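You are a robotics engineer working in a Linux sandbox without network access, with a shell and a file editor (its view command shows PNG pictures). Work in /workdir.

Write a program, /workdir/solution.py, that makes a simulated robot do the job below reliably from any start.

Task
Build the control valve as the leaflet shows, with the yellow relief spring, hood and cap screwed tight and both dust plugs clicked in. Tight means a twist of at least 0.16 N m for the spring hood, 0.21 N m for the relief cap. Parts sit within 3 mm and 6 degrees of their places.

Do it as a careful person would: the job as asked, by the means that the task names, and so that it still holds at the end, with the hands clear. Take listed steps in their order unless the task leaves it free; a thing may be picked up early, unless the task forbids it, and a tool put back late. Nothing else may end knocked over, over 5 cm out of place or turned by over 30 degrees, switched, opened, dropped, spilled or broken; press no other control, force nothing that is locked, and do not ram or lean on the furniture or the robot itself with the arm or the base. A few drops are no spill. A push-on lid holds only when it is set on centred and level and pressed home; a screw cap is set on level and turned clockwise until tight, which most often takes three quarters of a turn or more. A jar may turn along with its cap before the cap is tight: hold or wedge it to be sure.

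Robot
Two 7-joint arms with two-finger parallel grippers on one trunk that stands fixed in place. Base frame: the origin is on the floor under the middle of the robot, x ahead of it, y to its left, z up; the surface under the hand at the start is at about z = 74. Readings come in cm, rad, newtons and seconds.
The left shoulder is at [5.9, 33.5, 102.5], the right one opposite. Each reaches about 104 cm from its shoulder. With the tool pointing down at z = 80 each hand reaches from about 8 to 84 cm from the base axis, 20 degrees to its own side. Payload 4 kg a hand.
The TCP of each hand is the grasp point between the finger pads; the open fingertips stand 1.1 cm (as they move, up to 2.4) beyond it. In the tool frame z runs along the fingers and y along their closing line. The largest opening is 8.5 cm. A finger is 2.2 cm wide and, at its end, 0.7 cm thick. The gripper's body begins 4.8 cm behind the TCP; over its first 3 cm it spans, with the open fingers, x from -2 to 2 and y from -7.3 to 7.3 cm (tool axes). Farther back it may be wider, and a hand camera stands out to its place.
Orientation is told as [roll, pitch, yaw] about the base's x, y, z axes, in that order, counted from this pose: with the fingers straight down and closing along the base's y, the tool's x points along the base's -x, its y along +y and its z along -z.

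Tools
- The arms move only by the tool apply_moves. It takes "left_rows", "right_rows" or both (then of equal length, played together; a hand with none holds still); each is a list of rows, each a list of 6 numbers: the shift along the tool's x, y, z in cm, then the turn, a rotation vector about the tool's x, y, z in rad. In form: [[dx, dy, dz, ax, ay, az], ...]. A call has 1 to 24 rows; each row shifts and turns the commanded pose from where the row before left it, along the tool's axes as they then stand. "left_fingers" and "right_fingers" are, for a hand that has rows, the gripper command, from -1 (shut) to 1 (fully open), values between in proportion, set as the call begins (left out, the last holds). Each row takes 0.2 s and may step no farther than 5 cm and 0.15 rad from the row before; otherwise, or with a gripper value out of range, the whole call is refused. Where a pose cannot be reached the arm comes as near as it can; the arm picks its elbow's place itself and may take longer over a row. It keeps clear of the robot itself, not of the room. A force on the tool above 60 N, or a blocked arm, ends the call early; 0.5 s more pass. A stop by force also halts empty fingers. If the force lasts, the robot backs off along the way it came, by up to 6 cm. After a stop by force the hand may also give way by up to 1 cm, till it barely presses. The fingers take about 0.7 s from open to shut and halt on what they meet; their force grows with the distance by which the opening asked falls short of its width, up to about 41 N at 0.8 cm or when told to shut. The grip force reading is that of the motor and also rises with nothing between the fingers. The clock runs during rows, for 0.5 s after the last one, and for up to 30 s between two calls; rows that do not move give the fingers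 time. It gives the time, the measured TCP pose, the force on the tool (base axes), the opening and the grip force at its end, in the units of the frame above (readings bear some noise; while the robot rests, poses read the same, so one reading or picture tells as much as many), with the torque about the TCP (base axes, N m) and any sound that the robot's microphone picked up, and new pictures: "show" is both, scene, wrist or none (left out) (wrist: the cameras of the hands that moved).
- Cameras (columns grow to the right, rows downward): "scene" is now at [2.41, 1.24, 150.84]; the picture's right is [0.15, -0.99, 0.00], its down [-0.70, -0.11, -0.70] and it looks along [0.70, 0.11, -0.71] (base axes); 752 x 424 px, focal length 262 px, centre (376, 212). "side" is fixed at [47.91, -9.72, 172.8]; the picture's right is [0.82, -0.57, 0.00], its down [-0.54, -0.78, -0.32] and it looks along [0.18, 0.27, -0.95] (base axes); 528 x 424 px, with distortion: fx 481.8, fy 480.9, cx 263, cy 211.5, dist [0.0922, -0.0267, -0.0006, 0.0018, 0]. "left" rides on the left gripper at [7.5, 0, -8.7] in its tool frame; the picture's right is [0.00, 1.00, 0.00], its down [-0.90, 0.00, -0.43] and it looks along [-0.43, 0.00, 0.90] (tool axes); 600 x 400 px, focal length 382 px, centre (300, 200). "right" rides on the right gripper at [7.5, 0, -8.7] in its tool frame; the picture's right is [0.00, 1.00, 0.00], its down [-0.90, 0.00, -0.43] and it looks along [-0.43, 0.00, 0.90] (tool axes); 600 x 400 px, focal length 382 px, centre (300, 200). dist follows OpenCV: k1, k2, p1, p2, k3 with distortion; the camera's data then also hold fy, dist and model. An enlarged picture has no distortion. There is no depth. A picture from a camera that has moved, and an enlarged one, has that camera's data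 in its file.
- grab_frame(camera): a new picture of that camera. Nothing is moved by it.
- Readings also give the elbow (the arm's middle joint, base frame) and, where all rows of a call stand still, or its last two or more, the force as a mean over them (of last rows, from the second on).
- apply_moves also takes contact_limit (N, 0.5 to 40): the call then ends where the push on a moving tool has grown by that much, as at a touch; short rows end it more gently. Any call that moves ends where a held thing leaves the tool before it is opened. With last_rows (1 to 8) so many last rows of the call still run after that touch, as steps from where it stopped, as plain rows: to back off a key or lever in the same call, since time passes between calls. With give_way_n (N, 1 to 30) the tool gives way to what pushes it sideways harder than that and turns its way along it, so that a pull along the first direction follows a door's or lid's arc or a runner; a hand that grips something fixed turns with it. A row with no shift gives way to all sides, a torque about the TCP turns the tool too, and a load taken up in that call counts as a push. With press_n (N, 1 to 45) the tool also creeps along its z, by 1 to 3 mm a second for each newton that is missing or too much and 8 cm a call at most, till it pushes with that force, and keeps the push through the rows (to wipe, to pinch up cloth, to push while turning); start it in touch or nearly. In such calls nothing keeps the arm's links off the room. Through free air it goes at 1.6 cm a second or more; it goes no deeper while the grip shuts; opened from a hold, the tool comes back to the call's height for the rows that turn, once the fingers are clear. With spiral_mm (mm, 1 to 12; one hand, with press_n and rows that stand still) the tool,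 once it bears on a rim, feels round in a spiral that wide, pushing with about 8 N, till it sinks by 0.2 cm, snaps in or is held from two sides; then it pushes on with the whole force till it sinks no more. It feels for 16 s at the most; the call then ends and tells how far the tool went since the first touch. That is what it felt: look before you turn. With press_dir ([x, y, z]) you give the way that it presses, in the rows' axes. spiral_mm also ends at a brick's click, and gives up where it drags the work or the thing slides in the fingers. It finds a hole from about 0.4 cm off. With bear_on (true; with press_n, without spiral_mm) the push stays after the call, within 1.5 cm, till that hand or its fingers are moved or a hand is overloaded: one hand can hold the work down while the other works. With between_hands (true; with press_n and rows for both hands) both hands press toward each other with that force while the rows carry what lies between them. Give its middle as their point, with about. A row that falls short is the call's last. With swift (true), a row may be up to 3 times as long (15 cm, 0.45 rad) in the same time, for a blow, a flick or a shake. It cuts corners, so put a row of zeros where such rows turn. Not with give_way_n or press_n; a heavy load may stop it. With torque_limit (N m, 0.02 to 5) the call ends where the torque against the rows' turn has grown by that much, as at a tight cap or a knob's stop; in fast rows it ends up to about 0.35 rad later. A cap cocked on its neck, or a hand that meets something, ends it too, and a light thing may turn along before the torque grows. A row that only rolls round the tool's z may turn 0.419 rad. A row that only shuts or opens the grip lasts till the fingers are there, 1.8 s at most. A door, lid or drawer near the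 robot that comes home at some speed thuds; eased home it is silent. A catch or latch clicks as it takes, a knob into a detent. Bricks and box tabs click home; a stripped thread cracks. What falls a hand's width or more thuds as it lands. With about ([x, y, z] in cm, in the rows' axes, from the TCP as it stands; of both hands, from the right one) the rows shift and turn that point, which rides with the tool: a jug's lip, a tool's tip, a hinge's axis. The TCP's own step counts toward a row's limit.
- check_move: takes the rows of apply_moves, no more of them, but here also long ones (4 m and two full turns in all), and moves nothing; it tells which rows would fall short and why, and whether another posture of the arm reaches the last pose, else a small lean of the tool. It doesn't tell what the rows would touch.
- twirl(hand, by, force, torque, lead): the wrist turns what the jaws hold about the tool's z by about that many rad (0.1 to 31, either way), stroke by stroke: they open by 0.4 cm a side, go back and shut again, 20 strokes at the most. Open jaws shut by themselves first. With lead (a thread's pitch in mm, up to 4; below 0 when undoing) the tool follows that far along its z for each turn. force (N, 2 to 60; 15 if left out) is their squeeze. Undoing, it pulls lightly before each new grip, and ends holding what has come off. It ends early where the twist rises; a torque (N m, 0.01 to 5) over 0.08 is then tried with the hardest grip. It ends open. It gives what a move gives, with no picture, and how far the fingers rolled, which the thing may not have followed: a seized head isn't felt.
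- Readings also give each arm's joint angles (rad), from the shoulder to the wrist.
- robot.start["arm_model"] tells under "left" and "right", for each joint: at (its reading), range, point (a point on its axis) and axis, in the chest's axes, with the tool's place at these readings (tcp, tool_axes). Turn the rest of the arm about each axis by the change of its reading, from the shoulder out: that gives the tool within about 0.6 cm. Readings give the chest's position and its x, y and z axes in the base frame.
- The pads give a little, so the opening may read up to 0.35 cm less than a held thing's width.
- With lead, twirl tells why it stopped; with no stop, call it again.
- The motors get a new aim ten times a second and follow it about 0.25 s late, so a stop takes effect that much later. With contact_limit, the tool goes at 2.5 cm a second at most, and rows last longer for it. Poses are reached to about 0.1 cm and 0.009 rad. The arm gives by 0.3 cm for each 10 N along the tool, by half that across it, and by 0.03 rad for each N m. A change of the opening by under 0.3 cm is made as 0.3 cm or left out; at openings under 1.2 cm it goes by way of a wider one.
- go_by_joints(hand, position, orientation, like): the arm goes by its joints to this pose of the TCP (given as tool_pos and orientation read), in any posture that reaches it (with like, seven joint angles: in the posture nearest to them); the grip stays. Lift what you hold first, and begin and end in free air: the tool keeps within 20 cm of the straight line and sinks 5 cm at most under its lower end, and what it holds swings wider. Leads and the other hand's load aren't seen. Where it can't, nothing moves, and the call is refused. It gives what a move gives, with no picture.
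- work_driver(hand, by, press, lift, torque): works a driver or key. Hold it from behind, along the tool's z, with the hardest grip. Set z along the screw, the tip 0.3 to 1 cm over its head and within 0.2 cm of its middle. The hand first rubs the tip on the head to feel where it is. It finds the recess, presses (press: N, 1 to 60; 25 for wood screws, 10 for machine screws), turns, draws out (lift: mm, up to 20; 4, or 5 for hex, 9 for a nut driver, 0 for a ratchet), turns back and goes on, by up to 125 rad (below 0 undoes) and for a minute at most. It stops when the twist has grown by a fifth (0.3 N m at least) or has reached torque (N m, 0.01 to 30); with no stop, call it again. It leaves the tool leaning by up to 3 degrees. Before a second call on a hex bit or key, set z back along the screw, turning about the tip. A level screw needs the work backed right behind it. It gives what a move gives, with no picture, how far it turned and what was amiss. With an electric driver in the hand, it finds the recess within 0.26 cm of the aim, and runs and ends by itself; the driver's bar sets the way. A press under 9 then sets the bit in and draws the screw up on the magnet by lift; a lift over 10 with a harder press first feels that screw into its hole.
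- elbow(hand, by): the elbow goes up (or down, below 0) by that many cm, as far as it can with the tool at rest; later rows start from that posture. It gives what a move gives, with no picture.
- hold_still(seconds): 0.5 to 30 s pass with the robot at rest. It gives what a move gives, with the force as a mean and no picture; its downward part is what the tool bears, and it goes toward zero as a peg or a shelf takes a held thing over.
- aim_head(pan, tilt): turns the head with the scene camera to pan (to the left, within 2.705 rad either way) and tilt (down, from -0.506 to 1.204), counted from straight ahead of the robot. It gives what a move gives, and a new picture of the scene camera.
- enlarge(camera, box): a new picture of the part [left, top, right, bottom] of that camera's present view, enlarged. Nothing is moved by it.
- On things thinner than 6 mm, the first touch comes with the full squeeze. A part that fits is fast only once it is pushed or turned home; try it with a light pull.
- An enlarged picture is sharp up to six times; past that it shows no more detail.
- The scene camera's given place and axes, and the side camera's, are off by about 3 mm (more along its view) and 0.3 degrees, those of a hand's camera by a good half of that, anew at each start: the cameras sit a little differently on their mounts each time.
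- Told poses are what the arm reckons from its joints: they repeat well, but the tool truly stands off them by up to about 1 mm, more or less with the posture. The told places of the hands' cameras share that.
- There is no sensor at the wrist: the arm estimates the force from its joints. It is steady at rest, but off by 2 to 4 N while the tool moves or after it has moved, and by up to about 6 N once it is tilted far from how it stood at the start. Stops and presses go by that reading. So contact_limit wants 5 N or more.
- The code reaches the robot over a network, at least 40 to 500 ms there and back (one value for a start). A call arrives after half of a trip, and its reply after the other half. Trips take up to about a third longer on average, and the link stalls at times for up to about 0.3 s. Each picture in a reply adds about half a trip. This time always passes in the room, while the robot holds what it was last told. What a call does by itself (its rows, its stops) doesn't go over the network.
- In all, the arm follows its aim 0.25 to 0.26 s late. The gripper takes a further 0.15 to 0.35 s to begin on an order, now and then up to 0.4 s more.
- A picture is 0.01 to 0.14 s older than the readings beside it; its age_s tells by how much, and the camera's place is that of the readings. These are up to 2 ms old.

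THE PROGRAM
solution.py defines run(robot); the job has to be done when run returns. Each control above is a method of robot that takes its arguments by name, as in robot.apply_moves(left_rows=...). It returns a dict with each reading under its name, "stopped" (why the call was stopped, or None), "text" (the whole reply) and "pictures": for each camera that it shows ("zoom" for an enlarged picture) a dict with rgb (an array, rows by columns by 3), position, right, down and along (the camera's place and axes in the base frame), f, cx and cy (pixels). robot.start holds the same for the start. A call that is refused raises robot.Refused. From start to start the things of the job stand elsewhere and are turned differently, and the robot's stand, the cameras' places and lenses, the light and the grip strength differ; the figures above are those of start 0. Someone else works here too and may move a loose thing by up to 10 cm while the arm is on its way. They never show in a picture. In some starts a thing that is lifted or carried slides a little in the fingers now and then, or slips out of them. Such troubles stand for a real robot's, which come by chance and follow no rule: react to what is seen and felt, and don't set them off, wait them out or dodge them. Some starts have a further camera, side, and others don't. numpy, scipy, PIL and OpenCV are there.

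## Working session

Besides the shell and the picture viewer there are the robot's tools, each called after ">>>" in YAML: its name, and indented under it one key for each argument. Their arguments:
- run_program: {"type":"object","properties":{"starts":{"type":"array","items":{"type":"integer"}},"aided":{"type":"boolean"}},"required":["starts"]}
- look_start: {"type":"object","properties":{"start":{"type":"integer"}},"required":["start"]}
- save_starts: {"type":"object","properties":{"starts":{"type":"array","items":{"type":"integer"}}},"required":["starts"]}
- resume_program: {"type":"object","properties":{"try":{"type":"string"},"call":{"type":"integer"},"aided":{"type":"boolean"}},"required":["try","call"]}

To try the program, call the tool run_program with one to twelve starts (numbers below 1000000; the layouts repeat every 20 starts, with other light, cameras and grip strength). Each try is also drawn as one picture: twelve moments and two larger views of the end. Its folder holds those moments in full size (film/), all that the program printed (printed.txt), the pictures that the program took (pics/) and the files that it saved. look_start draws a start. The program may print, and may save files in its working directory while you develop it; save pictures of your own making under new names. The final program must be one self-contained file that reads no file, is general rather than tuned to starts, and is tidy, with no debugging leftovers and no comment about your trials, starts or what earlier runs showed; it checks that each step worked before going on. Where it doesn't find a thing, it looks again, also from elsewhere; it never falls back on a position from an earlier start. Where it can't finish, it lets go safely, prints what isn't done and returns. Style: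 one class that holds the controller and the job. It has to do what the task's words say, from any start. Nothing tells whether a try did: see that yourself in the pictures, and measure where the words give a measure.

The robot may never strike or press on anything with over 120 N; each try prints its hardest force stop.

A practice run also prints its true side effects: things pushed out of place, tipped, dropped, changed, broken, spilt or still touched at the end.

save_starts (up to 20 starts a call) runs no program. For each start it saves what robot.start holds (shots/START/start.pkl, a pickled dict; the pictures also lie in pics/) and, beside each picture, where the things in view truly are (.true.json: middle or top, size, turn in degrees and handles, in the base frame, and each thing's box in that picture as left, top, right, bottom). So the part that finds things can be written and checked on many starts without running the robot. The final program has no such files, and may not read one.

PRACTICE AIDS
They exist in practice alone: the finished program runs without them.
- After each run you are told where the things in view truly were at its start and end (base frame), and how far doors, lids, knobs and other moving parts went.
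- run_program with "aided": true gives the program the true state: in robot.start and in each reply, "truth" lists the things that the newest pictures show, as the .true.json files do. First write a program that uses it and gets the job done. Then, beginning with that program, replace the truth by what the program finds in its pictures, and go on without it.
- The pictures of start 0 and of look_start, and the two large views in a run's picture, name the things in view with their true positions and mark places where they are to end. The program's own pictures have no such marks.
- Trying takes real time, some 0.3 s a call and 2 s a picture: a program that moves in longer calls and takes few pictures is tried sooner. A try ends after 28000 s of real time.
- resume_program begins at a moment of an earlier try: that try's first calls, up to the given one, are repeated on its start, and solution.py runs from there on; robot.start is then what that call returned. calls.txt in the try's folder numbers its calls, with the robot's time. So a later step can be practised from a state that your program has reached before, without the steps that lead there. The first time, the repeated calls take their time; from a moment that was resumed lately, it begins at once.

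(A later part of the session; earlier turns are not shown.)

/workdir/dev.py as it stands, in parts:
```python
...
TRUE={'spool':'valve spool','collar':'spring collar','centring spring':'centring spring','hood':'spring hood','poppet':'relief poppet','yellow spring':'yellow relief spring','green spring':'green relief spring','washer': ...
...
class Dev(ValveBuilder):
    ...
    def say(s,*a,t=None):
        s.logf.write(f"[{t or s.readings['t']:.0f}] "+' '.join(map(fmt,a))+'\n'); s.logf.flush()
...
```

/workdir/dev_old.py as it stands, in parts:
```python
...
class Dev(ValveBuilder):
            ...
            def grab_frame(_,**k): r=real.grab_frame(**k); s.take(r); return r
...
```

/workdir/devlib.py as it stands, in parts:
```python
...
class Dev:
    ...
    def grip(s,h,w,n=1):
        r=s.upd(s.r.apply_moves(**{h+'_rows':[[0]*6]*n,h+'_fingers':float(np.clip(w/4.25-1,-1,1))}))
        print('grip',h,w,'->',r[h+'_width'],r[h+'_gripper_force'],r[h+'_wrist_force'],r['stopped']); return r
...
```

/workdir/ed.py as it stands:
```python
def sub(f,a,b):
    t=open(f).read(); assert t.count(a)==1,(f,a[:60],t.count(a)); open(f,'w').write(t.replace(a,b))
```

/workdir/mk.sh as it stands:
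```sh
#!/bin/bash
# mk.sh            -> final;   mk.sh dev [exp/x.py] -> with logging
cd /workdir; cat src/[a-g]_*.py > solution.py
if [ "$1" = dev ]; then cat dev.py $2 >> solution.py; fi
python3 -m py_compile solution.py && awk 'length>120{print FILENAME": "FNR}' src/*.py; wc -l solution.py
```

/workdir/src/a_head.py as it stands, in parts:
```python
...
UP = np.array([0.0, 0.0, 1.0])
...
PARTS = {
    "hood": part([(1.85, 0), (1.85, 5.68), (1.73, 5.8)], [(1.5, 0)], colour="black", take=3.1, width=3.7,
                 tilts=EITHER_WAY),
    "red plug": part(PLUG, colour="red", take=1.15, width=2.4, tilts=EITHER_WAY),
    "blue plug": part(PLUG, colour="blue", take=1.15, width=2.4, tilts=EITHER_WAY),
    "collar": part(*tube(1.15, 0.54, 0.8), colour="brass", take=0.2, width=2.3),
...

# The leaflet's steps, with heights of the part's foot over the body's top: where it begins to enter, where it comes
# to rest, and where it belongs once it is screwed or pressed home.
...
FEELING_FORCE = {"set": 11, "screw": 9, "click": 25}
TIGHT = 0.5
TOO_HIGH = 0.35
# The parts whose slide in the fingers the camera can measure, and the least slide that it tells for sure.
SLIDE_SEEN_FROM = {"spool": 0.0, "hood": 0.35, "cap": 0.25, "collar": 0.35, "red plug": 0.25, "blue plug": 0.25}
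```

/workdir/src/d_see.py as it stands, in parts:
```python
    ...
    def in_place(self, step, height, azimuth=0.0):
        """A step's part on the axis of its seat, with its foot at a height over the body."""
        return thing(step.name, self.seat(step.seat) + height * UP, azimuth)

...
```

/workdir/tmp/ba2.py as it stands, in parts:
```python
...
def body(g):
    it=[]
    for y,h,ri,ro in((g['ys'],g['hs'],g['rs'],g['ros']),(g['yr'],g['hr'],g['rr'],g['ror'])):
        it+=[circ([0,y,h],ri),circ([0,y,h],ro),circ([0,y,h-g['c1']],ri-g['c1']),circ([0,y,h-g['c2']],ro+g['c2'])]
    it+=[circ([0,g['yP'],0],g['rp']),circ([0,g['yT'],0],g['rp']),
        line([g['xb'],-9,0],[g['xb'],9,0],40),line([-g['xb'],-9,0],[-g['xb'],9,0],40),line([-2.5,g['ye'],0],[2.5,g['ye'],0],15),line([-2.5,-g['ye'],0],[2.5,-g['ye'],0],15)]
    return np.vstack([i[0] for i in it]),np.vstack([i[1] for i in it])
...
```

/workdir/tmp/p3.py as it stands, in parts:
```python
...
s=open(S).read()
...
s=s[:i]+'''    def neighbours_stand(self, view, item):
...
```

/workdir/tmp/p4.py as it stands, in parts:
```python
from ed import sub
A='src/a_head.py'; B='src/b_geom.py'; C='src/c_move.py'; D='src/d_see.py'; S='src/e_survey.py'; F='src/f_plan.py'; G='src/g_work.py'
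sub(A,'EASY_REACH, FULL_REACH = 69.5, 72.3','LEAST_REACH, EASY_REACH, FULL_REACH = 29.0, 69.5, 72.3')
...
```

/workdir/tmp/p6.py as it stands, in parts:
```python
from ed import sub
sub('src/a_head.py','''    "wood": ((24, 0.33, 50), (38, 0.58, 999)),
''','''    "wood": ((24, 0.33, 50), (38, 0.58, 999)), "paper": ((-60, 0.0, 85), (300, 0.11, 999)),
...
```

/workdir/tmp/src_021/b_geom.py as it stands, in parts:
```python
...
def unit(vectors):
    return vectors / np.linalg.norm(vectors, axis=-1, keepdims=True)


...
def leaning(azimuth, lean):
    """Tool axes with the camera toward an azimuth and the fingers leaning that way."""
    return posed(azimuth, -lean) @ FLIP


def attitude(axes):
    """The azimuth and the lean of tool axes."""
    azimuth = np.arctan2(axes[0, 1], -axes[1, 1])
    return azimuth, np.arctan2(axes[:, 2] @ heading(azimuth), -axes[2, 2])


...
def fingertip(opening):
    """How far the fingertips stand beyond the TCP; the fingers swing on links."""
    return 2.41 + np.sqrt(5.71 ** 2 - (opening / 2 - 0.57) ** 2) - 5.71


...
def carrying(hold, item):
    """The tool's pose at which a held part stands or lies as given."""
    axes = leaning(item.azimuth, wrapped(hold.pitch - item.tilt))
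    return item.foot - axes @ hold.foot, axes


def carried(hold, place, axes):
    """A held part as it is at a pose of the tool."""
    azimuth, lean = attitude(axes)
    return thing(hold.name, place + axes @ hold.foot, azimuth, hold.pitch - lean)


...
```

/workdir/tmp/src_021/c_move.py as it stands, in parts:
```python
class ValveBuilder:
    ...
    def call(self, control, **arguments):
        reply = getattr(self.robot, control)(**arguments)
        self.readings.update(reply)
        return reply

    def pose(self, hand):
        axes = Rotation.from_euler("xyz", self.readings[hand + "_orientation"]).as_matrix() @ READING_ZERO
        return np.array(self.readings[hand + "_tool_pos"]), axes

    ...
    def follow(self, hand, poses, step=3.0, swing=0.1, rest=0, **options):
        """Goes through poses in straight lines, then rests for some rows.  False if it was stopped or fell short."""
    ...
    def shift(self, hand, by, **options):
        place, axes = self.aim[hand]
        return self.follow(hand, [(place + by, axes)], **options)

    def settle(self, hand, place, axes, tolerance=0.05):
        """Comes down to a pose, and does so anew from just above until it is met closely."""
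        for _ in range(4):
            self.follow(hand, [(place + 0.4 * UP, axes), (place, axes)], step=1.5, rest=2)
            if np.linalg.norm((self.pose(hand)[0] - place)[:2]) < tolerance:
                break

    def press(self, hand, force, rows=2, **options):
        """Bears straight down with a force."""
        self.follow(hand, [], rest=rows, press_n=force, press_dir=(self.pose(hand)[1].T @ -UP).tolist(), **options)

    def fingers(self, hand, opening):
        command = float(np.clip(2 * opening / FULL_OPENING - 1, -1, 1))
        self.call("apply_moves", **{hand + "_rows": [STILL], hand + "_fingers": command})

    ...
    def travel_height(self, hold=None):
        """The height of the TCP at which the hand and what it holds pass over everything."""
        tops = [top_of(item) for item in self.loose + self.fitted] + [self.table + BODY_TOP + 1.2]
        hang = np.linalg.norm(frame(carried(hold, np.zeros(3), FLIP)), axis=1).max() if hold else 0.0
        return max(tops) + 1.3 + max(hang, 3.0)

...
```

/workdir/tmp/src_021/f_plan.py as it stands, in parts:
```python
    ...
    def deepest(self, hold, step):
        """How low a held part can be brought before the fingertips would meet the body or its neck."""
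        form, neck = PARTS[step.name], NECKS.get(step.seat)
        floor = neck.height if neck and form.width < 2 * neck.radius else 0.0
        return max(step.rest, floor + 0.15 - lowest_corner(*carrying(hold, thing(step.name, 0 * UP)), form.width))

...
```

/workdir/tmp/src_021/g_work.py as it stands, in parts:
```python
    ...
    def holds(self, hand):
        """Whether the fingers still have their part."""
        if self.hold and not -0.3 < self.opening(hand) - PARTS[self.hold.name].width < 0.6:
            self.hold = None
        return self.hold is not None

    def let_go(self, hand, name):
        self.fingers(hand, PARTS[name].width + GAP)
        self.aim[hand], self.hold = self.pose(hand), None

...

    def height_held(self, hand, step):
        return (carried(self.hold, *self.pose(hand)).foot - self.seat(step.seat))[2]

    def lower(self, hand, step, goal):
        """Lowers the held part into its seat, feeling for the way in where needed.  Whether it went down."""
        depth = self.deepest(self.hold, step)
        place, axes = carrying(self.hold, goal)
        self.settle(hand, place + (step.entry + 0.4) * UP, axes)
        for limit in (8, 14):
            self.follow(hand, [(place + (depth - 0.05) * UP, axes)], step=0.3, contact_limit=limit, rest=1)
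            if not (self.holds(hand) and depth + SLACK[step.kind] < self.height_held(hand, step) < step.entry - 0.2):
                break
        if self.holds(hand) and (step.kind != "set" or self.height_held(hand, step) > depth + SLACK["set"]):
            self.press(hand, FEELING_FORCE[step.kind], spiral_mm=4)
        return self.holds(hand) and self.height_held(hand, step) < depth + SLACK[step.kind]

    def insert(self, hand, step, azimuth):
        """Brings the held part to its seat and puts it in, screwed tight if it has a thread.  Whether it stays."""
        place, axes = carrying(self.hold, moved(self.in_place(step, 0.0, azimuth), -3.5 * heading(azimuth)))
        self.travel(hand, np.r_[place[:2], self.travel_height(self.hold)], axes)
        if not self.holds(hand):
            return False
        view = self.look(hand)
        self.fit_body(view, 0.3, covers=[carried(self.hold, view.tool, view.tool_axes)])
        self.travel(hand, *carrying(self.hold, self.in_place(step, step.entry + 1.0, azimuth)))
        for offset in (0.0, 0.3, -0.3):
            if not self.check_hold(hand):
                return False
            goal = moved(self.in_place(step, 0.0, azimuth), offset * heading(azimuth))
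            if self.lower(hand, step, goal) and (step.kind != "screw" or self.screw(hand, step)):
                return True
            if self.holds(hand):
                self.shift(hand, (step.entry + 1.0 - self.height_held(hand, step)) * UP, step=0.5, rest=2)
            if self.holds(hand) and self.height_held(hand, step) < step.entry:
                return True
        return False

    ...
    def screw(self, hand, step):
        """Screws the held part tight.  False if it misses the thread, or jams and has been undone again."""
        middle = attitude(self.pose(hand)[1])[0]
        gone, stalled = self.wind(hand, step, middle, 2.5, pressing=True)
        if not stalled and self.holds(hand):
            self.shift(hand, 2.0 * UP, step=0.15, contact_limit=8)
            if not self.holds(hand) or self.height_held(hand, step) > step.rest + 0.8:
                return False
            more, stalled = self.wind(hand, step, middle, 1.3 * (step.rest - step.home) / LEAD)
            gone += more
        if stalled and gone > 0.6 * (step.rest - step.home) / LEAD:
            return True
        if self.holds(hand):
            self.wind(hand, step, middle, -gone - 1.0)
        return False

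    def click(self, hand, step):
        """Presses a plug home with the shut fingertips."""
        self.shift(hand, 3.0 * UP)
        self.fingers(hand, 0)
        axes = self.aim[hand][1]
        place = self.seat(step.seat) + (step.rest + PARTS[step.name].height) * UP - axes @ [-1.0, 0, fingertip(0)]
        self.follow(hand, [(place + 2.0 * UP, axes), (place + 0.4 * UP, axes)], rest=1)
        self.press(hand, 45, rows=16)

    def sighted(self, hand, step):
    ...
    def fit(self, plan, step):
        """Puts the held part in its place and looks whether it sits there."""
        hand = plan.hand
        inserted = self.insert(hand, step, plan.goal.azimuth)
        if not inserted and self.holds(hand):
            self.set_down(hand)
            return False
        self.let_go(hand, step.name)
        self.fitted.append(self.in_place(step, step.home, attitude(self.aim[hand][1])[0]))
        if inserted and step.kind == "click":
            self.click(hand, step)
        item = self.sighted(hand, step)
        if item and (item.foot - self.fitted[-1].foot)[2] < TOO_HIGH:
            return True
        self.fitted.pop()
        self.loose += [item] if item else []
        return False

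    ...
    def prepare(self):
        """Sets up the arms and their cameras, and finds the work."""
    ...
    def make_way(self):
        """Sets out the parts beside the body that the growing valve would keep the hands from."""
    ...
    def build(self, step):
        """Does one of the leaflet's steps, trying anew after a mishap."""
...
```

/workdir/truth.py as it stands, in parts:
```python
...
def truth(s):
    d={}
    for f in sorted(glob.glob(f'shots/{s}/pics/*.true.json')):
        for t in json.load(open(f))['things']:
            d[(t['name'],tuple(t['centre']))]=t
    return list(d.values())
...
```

```bash
cd /workdir && for d in runs/024*; do echo $d; grep -E "down|press|!|sighted|CRASH" $d/log.txt | cut -c1-150; done
```

```text
runs/024_start3
[122] down -0.07 [1.4,-0.17,4.2] lean 0.50 -1.31
[125] press 12 [0.04,-0.03,-0.32] [-0.38,-2.59,13.0] E[-0.06,-0.04,-0.03] t1 [-0.52,-0.29,-0.12] [0.0,0.0,-1.0]
[127] press 20 [0.05,-0.0,-0.47] [-0.23,-2.01,21.4] E[-0.07,-0.07,-0.08] t1 [-0.42,-1.1,0.09] [0.0,0.0,-1.0]
[130]     !  heard: snap
[130] press 28 [0.09,0.0,-0.94] [1.02,-1.21,29.2] E[-0.1,-0.07,-0.01] t0 [-0.62,-1.0,0.76] [0.0,0.0,-1.0]
[133] press 36 [0.11,0.01,-1.07] [-0.15,-3.27,37.8] E[-0.12,-0.08,0.12] t0 [-0.87,-1.17,1.1] [0.0,0.0,-1.0]
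[136]     ! stopped in row 10 (left hand): the arm was blocked (hand on something outside)
[136] press 45 [0.11,-0.01,-1.09] [0.07,-3.23,4.4] E[-0.12,-0.06,0.24] t0 [-1.51,-0.78,1.02] [0.0,0.0,-1.0]
[142]  sighted v30 red plug 0.06 q 0.97 E[-0.08,-0.02,0.05] t0
[175] down -0.05 [-0.5,1.11,2.7] lean 0.50 1.31
[178] press 12 [0.05,0.06,-0.26] [-4.15,4.68,12.5] E[-0.04,0.03,0.01] t0 [0.25,0.04,0.03] [-0.22,0.25,-0.94]
[180] press 20 [0.04,0.04,-0.47] [-1.22,1.85,22.0] E[-0.01,0.05,0.02] t1 [0.89,-0.91,-0.04] [-0.25,0.3,-0.92]
[182]     !  heard: snap
[182] press 28 [0.06,0.05,-0.89] [4.56,-2.71,28.5] E[-0.02,0.04,0.04] t0 [1.31,-1.53,-0.27] [-0.15,0.24,-0.96]
[184] press 36 [0.08,0.04,-0.91] [3.62,-1.93,36.8] E[-0.04,0.05,-0.04] t0 [1.52,-2.1,-0.33] [-0.08,0.21,-0.97]
[187]     ! stopped in row 8 (right hand): the arm was blocked (hand on something outside)
[187] press 45 [0.09,0.01,-1.06] [-0.4,2.27,2.8] E[-0.04,0.07,0.21] t0 [1.94,-2.31,-0.51] [-0.14,0.62,-0.77]
[194]  sighted v35 blue plug -0.00 q 0.95 E[-0.07,0.06,0.05] t0
runs/024_start5
[121] down -0.08 [-1.0,-0.68,2.3] lean 0.33 -1.44
[124] press 12 [0.06,-0.05,-0.25] [-0.23,-0.98,9.8] E[-0.05,0.0,-0.06] t1 [-0.33,-0.54,0.07] [0.0,-0.0,-1.0]
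[127] press 20 [0.06,-0.06,-0.44] [-0.38,-1.36,17.6] E[-0.04,0.01,-0.07] t1 [-0.41,-0.82,0.05] [0.0,-0.0,-1.0]
[130]     !  heard: snap
[130] press 28 [0.09,-0.03,-0.92] [-1.07,-1.98,26.6] E[-0.07,-0.02,-0.08] t0 [-0.52,-1.32,0.22] [0.0,-0.0,-1.0]
[132] press 36 [0.1,-0.05,-1.1] [-2.51,-2.19,34.9] E[-0.07,-0.0,0.1] t0 [-1.24,-0.65,-0.04] [0.0,-0.0,-1.0]
[135] press 45 [0.11,-0.05,-1.14] [-1.34,0.58,43.1] E[-0.08,0.01,0.14] t0 [-1.34,-0.39,-0.13] [0.0,-0.0,-1.0]
[138]     ! stopped in row 2 (left hand): the held thing left the tool
[142]  sighted v30 red plug -0.04 q 0.72 E[-0.13,-0.06,0.1] t6
[180] down -0.16 [-0.95,1.61,2.9] lean 0.33 1.31
[182] press 12 [-0.01,0.0,-0.51] [-4.15,4.68,12.5] E[-0.07,0.02,-0.1] t0 [0.03,-0.12,-0.12] [-0.22,0.25,-0.94]
[185]     !  heard: snap
[185] press 20 [0.01,0.01,-0.94] [-0.48,1.01,21.1] E[-0.08,0.01,0.04] t0 [0.62,-0.78,-0.23] [-0.23,0.28,-0.93]
[187] press 28 [0.03,-0.01,-0.96] [-0.2,0.36,30.0] E[-0.09,0.03,-0.05] t0 [0.88,-1.58,-0.25] [-0.24,0.29,-0.93]
[189] press 36 [0.05,-0.01,-1.11] [1.35,-1.19,37.9] E[-0.1,0.03,0.11] t0 [1.34,-2.31,-0.42] [-0.21,0.27,-0.94]
[192]     ! stopped in row 8 (right hand): the arm was blocked (hand on something outside)
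[192] press 45 [0.05,-0.02,-1.12] [-1.36,1.6,3.0] E[-0.1,0.04,0.22] t0 [1.54,-2.25,-0.38] [-0.42,0.51,-0.75]
[198]  sighted v35 blue plug 0.08 q 0.91 E[-0.07,-0.05,-0.0] t0
runs/024_start7
[110] down -0.06 [-0.62,-0.12,3.3] lean 0.33 -1.44
[113] press 12 [0.03,0.02,-0.25] [-1.64,-0.99,10.7] E[-0.04,0.04,0.01] t0 [-0.14,-0.29,-0.29] [0.0,-0.0,-1.0]
[116] press 20 [0.04,0.03,-0.42] [-1.72,-0.78,18.5] E[-0.04,0.02,-0.03] t1 [-0.42,-0.82,-0.23] [0.0,-0.0,-1.0]
[118]     !  heard: snap
[118] press 28 [0.06,0.03,-0.94] [-1.32,-2.35,27.8] E[-0.06,0.02,-0.01] t0 [-0.58,-0.89,-0.21] [0.0,-0.0,-1.0]
[121] press 36 [0.06,0.05,-0.95] [-1.22,-0.85,35.2] E[-0.06,0.0,0.01] t0 [-0.78,-1.62,-0.19] [0.0,-0.0,-1.0]
[123] press 45 [0.07,0.05,-1.07] [-0.94,-0.28,44.2] E[-0.07,0.01,0.13] t0 [-0.8,-0.97,-0.02] [0.0,-0.0,-1.0]
[127]     ! stopped in row 2 (left hand): the held thing left the tool
[130]  sighted v29 red plug -0.01 q 0.87 E[0.04,0.03,0.06] t1
[160] down -0.08 [-1.53,3.23,3.4] lean 0.33 1.44
[162] press 12 [0.01,0.04,-0.24] [-3.24,6.23,11.0] E[0.01,0.03,-0.0] t0 [0.13,0.15,0.15] [-0.19,0.36,-0.91]
[164] press 20 [-0.01,0.05,-0.45] [-1.86,1.87,21.6] E[0.03,0.03,0.0] t1 [0.57,-0.95,-0.09] [-0.24,0.41,-0.88]
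[166]     !  heard: snap
[166] press 28 [0.03,0.03,-0.94] [3.02,-6.06,26.9] E[0.0,0.04,0.1] t0 [1.14,-1.89,-0.35] [-0.17,0.27,-0.95]
[168] press 36 [0.03,-0.0,-1.04] [2.71,-6.0,34.9] E[0.01,0.07,0.09] t0 [1.53,-2.48,-0.49] [-0.12,0.15,-0.98]
[171]     ! stopped in row 8 (right hand): the arm was blocked (hand on something outside)
[171] press 45 [0.03,0.0,-1.08] [-2.32,2.32,2.3] E[0.01,0.07,0.24] t0 [1.71,-2.39,-0.51] [-0.54,0.56,-0.63]
[177]  sighted v34 blue plug 0.10 q 0.86 E[-0.05,0.05,0.06] t0
```

```bash
cd /workdir
cat > tmp/p7.py <<'E'
from ed import sub
t=open('src/a_head.py').read()
a=t.index("# The leaflet's steps"); b=t.index("TIGHT = 0.5")
t=t[:a]+'''# The leaflet's steps, with heights of the part's foot over the body's top: where it begins to enter, from where on
# the seat guides it, where it comes to rest, and where it belongs once it is screwed or pressed home.
STEPS = [Record(name=name, seat=seat, kind=kind, entry=entry, guided=guided, rest=rest, home=home)
         for name, seat, kind, entry, guided, rest, home in (
             ("spool", "spool neck", "set", 1.0, -2.0, -5.8, -5.8),
             ("collar", "spool neck", "set", 5.2, 4.0, 1.0, 1.0),
             ("centring spring", "spool neck", "set", 5.2, 3.8, 1.8, 1.8),
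             ("collar", "spool neck", "set", 5.2, 4.6, 4.2, 4.2),
             ("hood", "spool neck", "screw", 5.2, 1.35, 0.6, 0.0),
             ("poppet", "relief neck", "set", 1.2, -0.2, -1.2, -1.2),
             ("yellow spring", "relief neck", "set", 3.0, 1.6, 0.3, 0.3),
             ("washer", "relief neck", "set", 3.3, 0.8, 0.0, 0.0),
             ("cap", "relief neck", "screw", 3.3, 1.65, 0.9, 0.3),
             ("red plug", "P", "click", 0.0, -0.12, -0.2, -0.85),
             ("blue plug", "T", "click", 0.0, -0.12, -0.2, -0.85))]
'''+t[b:]
open('src/a_head.py','w').write(t)
t=open('src/g_work.py').read()
a=t.index("    def height_held"); b=t.index("    def insert")
t=t[:a]+'''    def height_held(self, hand, step):
        return (carried(self.hold, *self.pose(hand)).foot - self.seat(step.seat))[2]

    def held_over(self, hand, step, height):
        """Whether the hand still has its part, with the foot higher than some height over the body."""
        return self.holds(hand) and self.height_held(hand, step) > height

    def lower(self, hand, step, goal):
        """Lowers the held part into its seat, feeling for the way in where needed.  Whether the seat guides it."""
        depth = self.deepest(self.hold, step)
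        place, axes = carrying(self.hold, goal)
        self.settle(hand, place + (step.entry + 0.4) * UP, axes)
        for _ in range(2):
            if self.held_over(hand, step, depth + 0.5):
                self.follow(hand, [(place + (depth - 0.05) * UP, axes)], step=0.3, contact_limit=8, rest=1)
        if step.kind == "click" and self.holds(hand):
            self.press(hand, 12, rows=10, give_way_n=2)
        if self.held_over(hand, step, step.home if step.kind == "screw" else step.guided):
            self.press(hand, 10, spiral_mm=4)
        return self.holds(hand) and self.height_held(hand, step) < step.guided

'''+t[b:]
open('src/g_work.py','w').write(t)
sub('src/g_work.py','''        """Presses a plug home with the shut fingertips."""
        self.shift(hand, 3.0 * UP)
        self.fingers(hand, 0)
        axes = self.aim[hand][1]
        place = self.seat(step.seat) + (step.rest + PARTS[step.name].height) * UP - axes @ [-1.0, 0, fingertip(0)]
        self.follow(hand, [(place + 2.0 * UP, axes), (place + 0.4 * UP, axes)], rest=1)
        self.press(hand, 45, rows=16)
''','''        """Presses the held plug in, and then home with the shut fingertips, as these bear more than the grip."""
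        self.press(hand, 28, rows=14, give_way_n=2)
        self.let_go(hand, step.name)
        self.shift(hand, 3.0 * UP)
        self.fingers(hand, 0)
        axes = self.aim[hand][1]
        place = self.seat(step.seat) + (step.rest + PARTS[step.name].height) * UP - axes @ [-1.0, 0, fingertip(0)]
        self.follow(hand, [(place + 2.0 * UP, axes), (place + 0.4 * UP, axes)], rest=1)
        self.press(hand, 45, rows=16, give_way_n=2)
''')
sub('src/g_work.py','''        self.let_go(hand, step.name)
        self.fitted.append(self.in_place(step, step.home, attitude(self.aim[hand][1])[0]))
        if inserted and step.kind == "click":
            self.click(hand, step)
''','''        if inserted and step.kind == "click":
            self.click(hand, step)
        else:
            self.let_go(hand, step.name)
        self.fitted.append(self.in_place(step, step.home, attitude(self.aim[hand][1])[0]))
''')
sub('src/g_work.py','''            if not self.holds(hand) or self.height_held(hand, step) > step.rest + 0.8:
''','''            if not self.holds(hand) or self.held_over(hand, step, step.rest + 0.8):
''')
sub('src/a_head.py','''"cap": 0.25, "collar": 0.35, "red''','''"cap": 0.25, "red''')
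E
PYTHONPATH=. python3 tmp/p7.py
cat > exp/drop.py <<'E'
class X(Dev):
    """Each part is let fall once on its way; threads are skipped."""
    def insert(s,h,step,az):
        if step in s.todo:
            s.todo=[x for x in s.todo if x is not step]
            here,now=s.aim[h]; level=s.travel_height(s.hold)
            place,axes=carrying(s.hold,s.in_place(step,0.,az)); u=s.rng.uniform(-.5,.85)
            if u<0: a=(here+(level-here[2])*(1+2*u)*UP,now); way=3*UP
            else:
                a=(np.r_[(here+u*(place-here))[:2],level],leaning(*(np.array(attitude(now))*(1-u)+u*np.array(attitude(axes))))); way=unit((place-here)*[1,1,0])*5
                s.follow(h,[(np.r_[here[:2],level],now)])
            s.follow(h,[a]); name=s.hold.name
            s.shift(h,way,step=np.linalg.norm(way)/s.rng.integers(2,6),**{h+'_fingers':float(2*(PARTS[name].width+1.2)/8.5-1)}); s.hold=None
            s.call('hold_still',seconds=3); s.robot.grab_frame(camera='scene')
            s.say('DROP',name,u,[(t['centre'],t['tilt']) for t in s.truth[TRUE[name]][-1:]]); s.dropped=True
            return False
        return super().insert(h,step,az)
    def screw(s,h,step): return True
    def sighted(s,h,step):
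        if step.kind=='screw' and s.lastlow: return s.fitted[-1]
        return super().sighted(h,step)
    def lower(s,*a): s.lastlow=super().lower(*a); return s.lastlow
    def pick(s,*a): s.lastlow=False; return super().pick(*a)
    def survey(s,fallen=None):
        s.surveys+=1
        if s.surveys>5: raise TimeoutError
        super().survey(fallen)
    def run(s):
        s.rng=np.random.default_rng(int(1e3*abs(s.readings['left_tool_pos'][0]))+SEED); s.todo=[x for x in STEPS if x.name in WHICH]; s.surveys=0
        s.prepare(); s.make_way(); skip=None
        for k,step in enumerate(STEPS):
            ok=False; s.surveys=0; t=s.readings['t']
            if step.seat!=skip:
                try: ok=s.build(step)
                except TimeoutError: pass
                except Exception: s.say('CRASH',traceback.format_exc()); s.hold and s.let_go(s.working,s.hold.name)
                s.say('RESULT',step.name,ok,s.readings['t']-t)
            if not ok: skip=step.seat; s.fitted[k:]=[s.in_place(step,step.home)]
SEED=1; WHICH=list(PARTS)
def run(robot): X(robot).run()
E
./mk.sh dev exp/drop.py
```

```text
1455 solution.py
```

>>> run_program:
  starts: [12,13,14,15,16,17,18,19]
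  aided: true

```text
start 12: the program ran to its end; ended at 2715 s after 1634 calls; force stops 0; side effects: none; picture: runs/025_start12/film.png
truly, at the start (base frame, cm): valve spool middle [71.3, 28.0, 80.0], turned -84.0 degrees; spring collar middle [64.3, 27.3, 76.8], turned -84.0 degrees; centring spring middle [70.8, 33.4, 77.6], turned -84.0 degrees; spring collar middle [63.8, 32.8, 76.8], turned -84.0 degrees; relief poppet middle [78.4, -9.0, 76.1], turned 7.0 degrees; yellow relief spring middle [74.2, -31.2, 77.9], turned -130.0 degrees; copper washer middle [75.9, -18.3, 77.3], turned -130.0 degrees; spring hood middle [69.4, 38.9, 79.3], turned -84.0 degrees; relief cap middle [72.4, -22.5, 78.2], turned -130.0 degrees; red dust plug middle [63.3, 38.3, 77.3], turned -84.0 degrees; blue dust plug middle [68.8, -26.7, 77.3], turned -130.0 degrees; spool parts board middle [67.0, 33.1, 75.8], turned -84.0 degrees
truly, at the end (base frame, cm): valve spool middle [71.0, 8.2, 81.1], turned -103.0 degrees; spring collar middle [71.0, 8.2, 86.0], turned -88.0 degrees; centring spring middle [71.1, 8.1, 84.4], turned -139.0 degrees; spring collar middle [71.0, 8.2, 82.8], turned -146.0 degrees; relief poppet middle [71.0, 1.8, 82.3], turned 101.0 degrees; yellow relief spring middle [71.0, 1.8, 83.1], turned -94.0 degrees; copper washer middle [71.0, 1.8, 81.5], turned -109.0 degrees; spring hood middle [71.0, 8.2, 84.9], turned -111.0 degrees; relief cap middle [71.0, 1.8, 84.1], turned -123.0 degrees; red dust plug middle [71.0, 12.8, 81.5], turned -142.0 degrees; blue dust plug middle [47.5, -61.0, 74.6], turned -87.0 degrees; relief parts board middle [75.1, -24.6, 75.9], turned -131.0 degrees; green relief spring middle [77.9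, -27.0, 77.9], turned -131.0 degrees; spool parts board middle [67.0, 33.0, 75.8], turned -85.0 degrees

start 13: the simulator could not run this start; take another

start 14: the simulator could not run this start; take another

start 15: the program ran to its end; ended at 3066 s after 1840 calls; force stops 0; side effects: cv collar0 on the floor; picture: runs/025_start15/film.png
truly, at the start (base frame, cm): valve spool middle [72.1, 33.8, 80.0], turned -107.0 degrees; spring collar middle [65.4, 35.9, 76.8], turned -107.0 degrees; centring spring middle [73.7, 39.1, 77.6], turned -107.0 degrees; spring collar middle [67.0, 41.2, 76.8], turned -107.0 degrees; relief poppet middle [73.2, -22.3, 76.1], turned -42.0 degrees; yellow relief spring middle [68.3, -13.5, 77.9], turned -106.0 degrees; copper washer middle [64.6, -1.0, 77.3], turned -106.0 degrees; spring hood middle [74.6, 44.7, 79.3], turned -107.0 degrees; relief cap middle [63.1, -6.3, 78.2], turned -106.0 degrees; red dust plug middle [68.7, 46.5, 77.3], turned -107.0 degrees; blue dust plug middle [61.6, -11.6, 77.3], turned -106.0 degrees; relief parts board middle [66.2, -7.2, 75.9], turned -106.0 degrees; green relief spring middle [69.8, -8.2, 77.9], turned -106.0 degrees; spool parts board middle [70.1, 40.2, 75.8], turned -107.0 degrees
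truly, at the end (base frame, cm): valve spool middle [71.0, 18.2, 81.1], turned -106.0 degrees; spring collar middle [60.7, 284.5, 0.7], turned -90.0 degrees; centring spring middle [71.0, 18.2, 84.4], turned -57.0 degrees; spring collar middle [71.0, 18.2, 82.8], turned -146.0 degrees; relief poppet middle [71.0, 11.8, 82.3], turned -40.0 degrees; yellow relief spring middle [71.0, 11.8, 83.1], turned 2.0 degrees; copper washer middle [63.0, 10.4, 74.1], turned 25.0 degrees; spring hood middle [74.6, 44.7, 79.3], turned -107.0 degrees; relief cap middle [63.1, -5.6, 78.2], turned -104.0 degrees; red dust plug middle [71.0, 22.8, 81.5], turned 115.0 degrees; blue dust plug middle [75.3, -40.2, 74.9], turned 143.0 degrees; green relief spring middle [69.9, -7.3, 77.9], turned -104.0 degrees; relief parts board middle [66.2, -6.3, 75.9], turned -104.0 degrees; spool parts board middle [70.1, 40.2, 75.8], turned -107.0 degrees

start 16: the program ran to its end; ended at 2130 s after 1334 calls; force stops 0; side effects: none; picture: runs/025_start16/film.png
truly, at the start (base frame, cm): valve spool middle [68.8, 26.7, 80.0], turned -85.0 degrees; spring collar middle [61.8, 26.0, 76.8], turned -85.0 degrees; centring spring middle [68.3, 32.2, 77.6], turned -85.0 degrees; spring collar middle [61.3, 31.5, 76.8], turned -85.0 degrees; relief poppet middle [66.6, 15.1, 77.1], turned 177.0 degrees; yellow relief spring middle [77.6, -28.3, 77.9], turned -110.0 degrees; copper washer middle [74.7, -15.5, 77.3], turned -110.0 degrees; spring hood middle [66.9, 37.7, 79.3], turned -85.0 degrees; relief cap middle [72.9, -20.7, 78.2], turned -110.0 degrees; red dust plug middle [60.8, 37.1, 77.3], turned -85.0 degrees; blue dust plug middle [71.0, -25.9, 77.3],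 turned -110.0 degrees; spool parts board middle [64.5, 31.8, 75.8], turned -85.0 degrees; relief parts board middle [75.9, -21.8, 75.9], turned -110.0 degrees; green relief spring middle [79.4, -23.1, 77.9], turned -110.0 degrees
truly, at the end (base frame, cm): valve spool middle [71.0, 8.2, 81.1], turned -16.0 degrees; spring collar middle [71.0, 8.2, 86.0], turned -53.0 degrees; centring spring middle [71.0, 8.1, 84.4], turned -98.0 degrees; spring collar middle [71.0, 8.2, 82.8], turned -167.0 degrees; relief poppet middle [60.5, 7.0, 74.5], turned -127.0 degrees; yellow relief spring middle [77.6, -28.3, 77.9], turned -110.0 degrees; copper washer middle [55.0, 6.5, 74.1], turned -129.0 degrees; spring hood middle [86.4, 22.3, 75.8], turned 8.0 degrees; relief cap middle [72.9, -20.7, 78.2], turned -110.0 degrees; red dust plug middle [71.0, 12.8, 81.4], turned 20.0 degrees; blue dust plug middle [71.0, -2.8, 81.4], turned 23.0 degrees; relief parts board middle [75.9, -21.8, 75.9], turned -110.0 degrees; green relief spring middle [79.4, -23.1, 77.9], turned -110.0 degrees; spool parts board middle [64.5, 31.8, 75.8], turned -84.0 degrees; leaflet middle [99.4, 17.2, 87.3], turned -75.0 degrees

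start 17: the simulator could not run this start; take another

start 18: the simulator could not run this start; take another

start 19: the program ran to its end; ended at 2024 s after 1355 calls; force stops 0; side effects: none; picture: runs/025_start19/film.png
truly, at the start (base frame, cm): valve spool middle [68.2, 33.5, 80.0], turned -73.0 degrees; spring collar middle [61.5, 31.4, 76.8], turned -73.0 degrees; centring spring middle [66.6, 38.7, 77.6], turned -73.0 degrees; spring collar middle [59.9, 36.7, 76.8], turned -73.0 degrees; relief poppet middle [79.7, 8.9, 76.1], turned 31.0 degrees; yellow relief spring middle [64.6, -23.7, 77.9], turned -99.0 degrees; copper washer middle [59.3, -11.8, 77.3], turned -99.0 degrees; spring hood middle [64.2, 43.9, 79.3], turned -73.0 degrees; relief cap middle [58.5, -17.2, 78.2], turned -99.0 degrees; red dust plug middle [58.2, 42.1, 77.3], turned -73.0 degrees; blue dust plug middle [57.7, -22.7, 77.3], turned -99.0 degrees; spool parts board middle [62.9, 37.6, 75.8], turned -73.0 degrees; green relief spring middle [65.4, -18.3, 77.9], turned -99.0 degrees; relief parts board middle [61.6, -17.7, 75.9], turned -99.0 degrees
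truly, at the end (base frame, cm): valve spool middle [63.9, 27.5, 74.8], turned -64.0 degrees; spring collar middle [50.0, 3.1, 74.4], turned -96.0 degrees; centring spring middle [50.0, -4.0, 75.2], turned -171.0 degrees; spring collar middle [50.0, 17.0, 74.4], turned -110.0 degrees; relief poppet middle [71.0, 6.8, 82.3], turned -106.0 degrees; yellow relief spring middle [71.0, 6.8, 83.1], turned -41.0 degrees; copper washer middle [71.2, 6.8, 82.4], turned -121.0 degrees; spring hood middle [64.2, 43.9, 79.3], turned -73.0 degrees; relief cap middle [58.5, -17.2, 78.2], turned -99.0 degrees; red dust plug middle [53.7, 29.8, 75.2], turned -129.0 degrees; blue dust plug middle [56.6, -21.0, 77.6], turned -145.0 degrees; green relief spring middle [65.4, -18.3, 77.9], turned -99.0 degrees; relief parts board middle [61.6, -17.7, 75.9], turned -99.0 degrees; spool parts board middle [62.9, 37.6, 75.8], turned -73.0 degrees
```

```bash
cd /workdir; for d in runs/025*; do echo $d; grep -E "DROP|RESULT|CRASH" $d/log.txt | cut -c1-100 | sed 's/RESULT [a-z ]*/ => /' | tr '\n' ' ' | sed 's/\[[0-9]*\] DROP/\n/g; s/\[[0-9]*\]  =>/=>/g'; echo; done
```

```text
runs/025_start12

 spool 0.19 (((71.20 22.70 79.50) 0)) => True 181.00 
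 collar -0.47 (((64.30 27.10 79.60) 0)) => True 148.30 
 centring spring -0.14 (((70.70 33.50 77.60) 0)) => True 144.60 
 collar -0.39 (((64.40 27.20 81.10) 0)) => True 127.30 
 hood 0.02 (((69.60 36.80 79.30) 0)) => True 164.60 
 poppet -0.00 (((82.20 -9.60 74.50) 96)) => True 241.90 
 yellow spring -0.42 (((74.30 -31.20 77.90) 0)) => True 125.80 
 washer -0.35 (((75.90 -18.40 77.30) 5)) => True 143.20 
 cap -0.44 (((72.80 -18.90 77.90) 90)) => True 268.30 
 red plug 0.72 (((46.80 26.00 74.90) 180)) => True 351.60 
 blue plug 0.78 (((47.50 -61.00 74.60) 87)) => False 720.50 
runs/025_start13

 spool -0.39 (((79.30 28.70 80.00) 0)) 
runs/025_start14

 spool -0.24 (((65.00 35.20 80.00) 0)) => True 164.00 
 collar 0.81 (((51.50 1.10 75.20) 90)) => True 294.80 
 centring spring 0.48 (((62.60 40.20 77.60) 0)) 
runs/025_start15

 spool 0.02 (((71.90 31.20 81.90) 0)) => True 179.60 
 collar 0.56 (((67.00 41.20 76.80) 0)) => True 266.00 
 centring spring 0.75 (((87.90 20.60 74.80) 90)) => True 383.00 => False 1023.80 
 poppet -0.08 (((72.70 -25.40 74.50) 96)) => True 208.30 
 yellow spring 0.25 (((69.10 -5.20 77.90) 0)) => True 143.50 
 washer 0.38 (((60.90 11.60 74.10) 180)) => False 321.60 
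 red plug 0.71 (((71.40 40.30 77.30) 0)) => True 166.30 
 blue plug 0.06 (((75.20 -40.30 74.90) 180)) => False 275.80 
runs/025_start16

 spool 0.30 (((62.10 18.50 74.80) 90)) => True 192.80 
 collar 0.76 (((70.70 11.20 81.80) 180)) => True 134.80 
 centring spring 0.41 (((73.20 31.40 74.80) 90)) => True 288.80 
 collar 0.39 (((72.20 11.70 81.80) 0)) => True 118.90 
 hood 0.65 (((86.40 22.30 75.80) 89)) => False 400.40 
 poppet -0.08 (((60.00 5.10 74.50) 96)) => False 483.30 
 red plug 0.12 (((49.90 -20.40 74.90) 180)) => True 265.80 
 blue plug 0.01 (((71.50 -25.50 77.60) 90)) => True 159.90 
runs/025_start17

 spool -0.12 (((75.50 28.90 74.80) 90)) => True 372.20 
 collar 0.60 (((70.20 23.60 81.80) 0)) => True 131.90 
 centring spring -0.36 (((74.90 43.20 77.60) 0)) => True 125.80 
 collar 0.70 (((71.80 22.60 81.80) 180)) => True 207.80 
 hood 0.64 (((101.60 84.40 58.10) 62)) 
runs/025_start18

 spool -0.39 (((61.20 30.60 77.20) 90)) 
runs/025_start19

 spool 0.84 (((63.90 27.50 74.80) 90)) => False 356.20 
 poppet 0.46 (((63.30 4.30 74.50) 96)) => True 208.60 
 yellow spring -0.31 (((64.60 -23.70 77.90) 0)) => True 121.80 
 washer -0.19 (((59.30 -11.90 77.50) 13)) => False 537.50 
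 red plug -0.32 (((53.70 29.80 75.20) 90)) => False 371.70 
 blue plug -0.37 (((56.60 -21.00 77.60) 90)) => False 308.00 
```

```bash
cd /workdir && free -m; cat /sys/fs/cgroup/memory.max /sys/fs/cgroup/memory.peak /sys/fs/cgroup/memory.events 2>/dev/null; dmesg 2>/dev/null | tail -5; df -h /workdir | tail -1; du -sh runs; for s in 13 14 17 18; do ls -la --time-style=full-iso runs/025_start$s/log.txt | awk '{print $6,$7}'; ls runs/025_start$s | grep -v "^v\|^cp" | tr '\n' ' '; tail -3 runs/025_start$s/log.txt | cut -c1-170; done; ls -la --time-style=full-iso runs/025_start12/log.txt runs/025_start12/cp_0.pkl
```

```text
               total        used        free      shared  buff/cache   available
Mem:            3984         345        3504          13         369        3638
Swap:              0           0           0
/dev/vda        252G  4.5G   77G   6% /
3.0G	runs
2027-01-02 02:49:37.187882230
log.txt pics printed.txt solution.py [722]   find yellow spring <yellow spring [65.95,-28.72,76.31] a0 t0> E[-0.05,0.02,0.13] t0 ((0.54 0.13)) 1s
[722]   find green spring <green spring [66.95,-23.22,76.31] a0 t0> E[0.05,-0.18,0.13] t0 ((0.70 0.04)) 0s
[722]   find cap <cap [60.2,-21.72,76.31] a48 t0> E[0.0,-0.18,0.04] t0 ((0.50 0.35)) 5s
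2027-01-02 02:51:30.155886995
log.txt pics printed.txt solution.py [1031]   find green spring <green spring [75.19,-13.26,76.34] a0 t0> E[0.0,-0.04,0.1] t0 ((0.64 0.01)) 0s
[1045]    rest v270 <cap [68.83,-16.11,76.34] a23 t0> 0.90 [-0.11,-0.1,0.0] E[-0.03,0.02,0.01] t0
[1045]   find cap <cap [68.83,-16.11,76.34] a23 t0> E[-0.03,0.02,0.01] t0 ((0.40 0.27)) 4s
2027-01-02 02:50:30.288752448
log.txt pics printed.txt solution.py [965]    body v228 0.98 [-0.03,-0.06,0.0] [70.98,14.92,81.44]
[965]  sighted v228 hood None q 0.06 E[-25.61,41.36,-82.44] t90
[965] SURVEY hood
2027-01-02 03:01:30.847912331
log.txt pics printed.txt solution.py [681]   find centring spring <centring spring [65.55,34.82,76.53] a0 t0> E[-0.05,-0.12,-0.08] t0 ((0.65 0.12)) 1s
[681]   find yellow spring <yellow spring [68.05,-23.68,76.53] a0 t0> E[0.15,-0.02,-0.09] t0 ((0.55 0.13)) 1s
[681]   find green spring <green spring [68.3,-18.18,76.53] a0 t0> E[0.0,-0.02,-0.09] t0 ((0.68 0.04)) 0s
-rw-r--r-- 1 agent agent 18681 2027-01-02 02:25:37.296473537 +0000 runs/025_start12/cp_0.pkl
-rw-r--r-- 1 agent agent 41313 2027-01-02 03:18:20.111954900 +0000 runs/025_start12/log.txt
```

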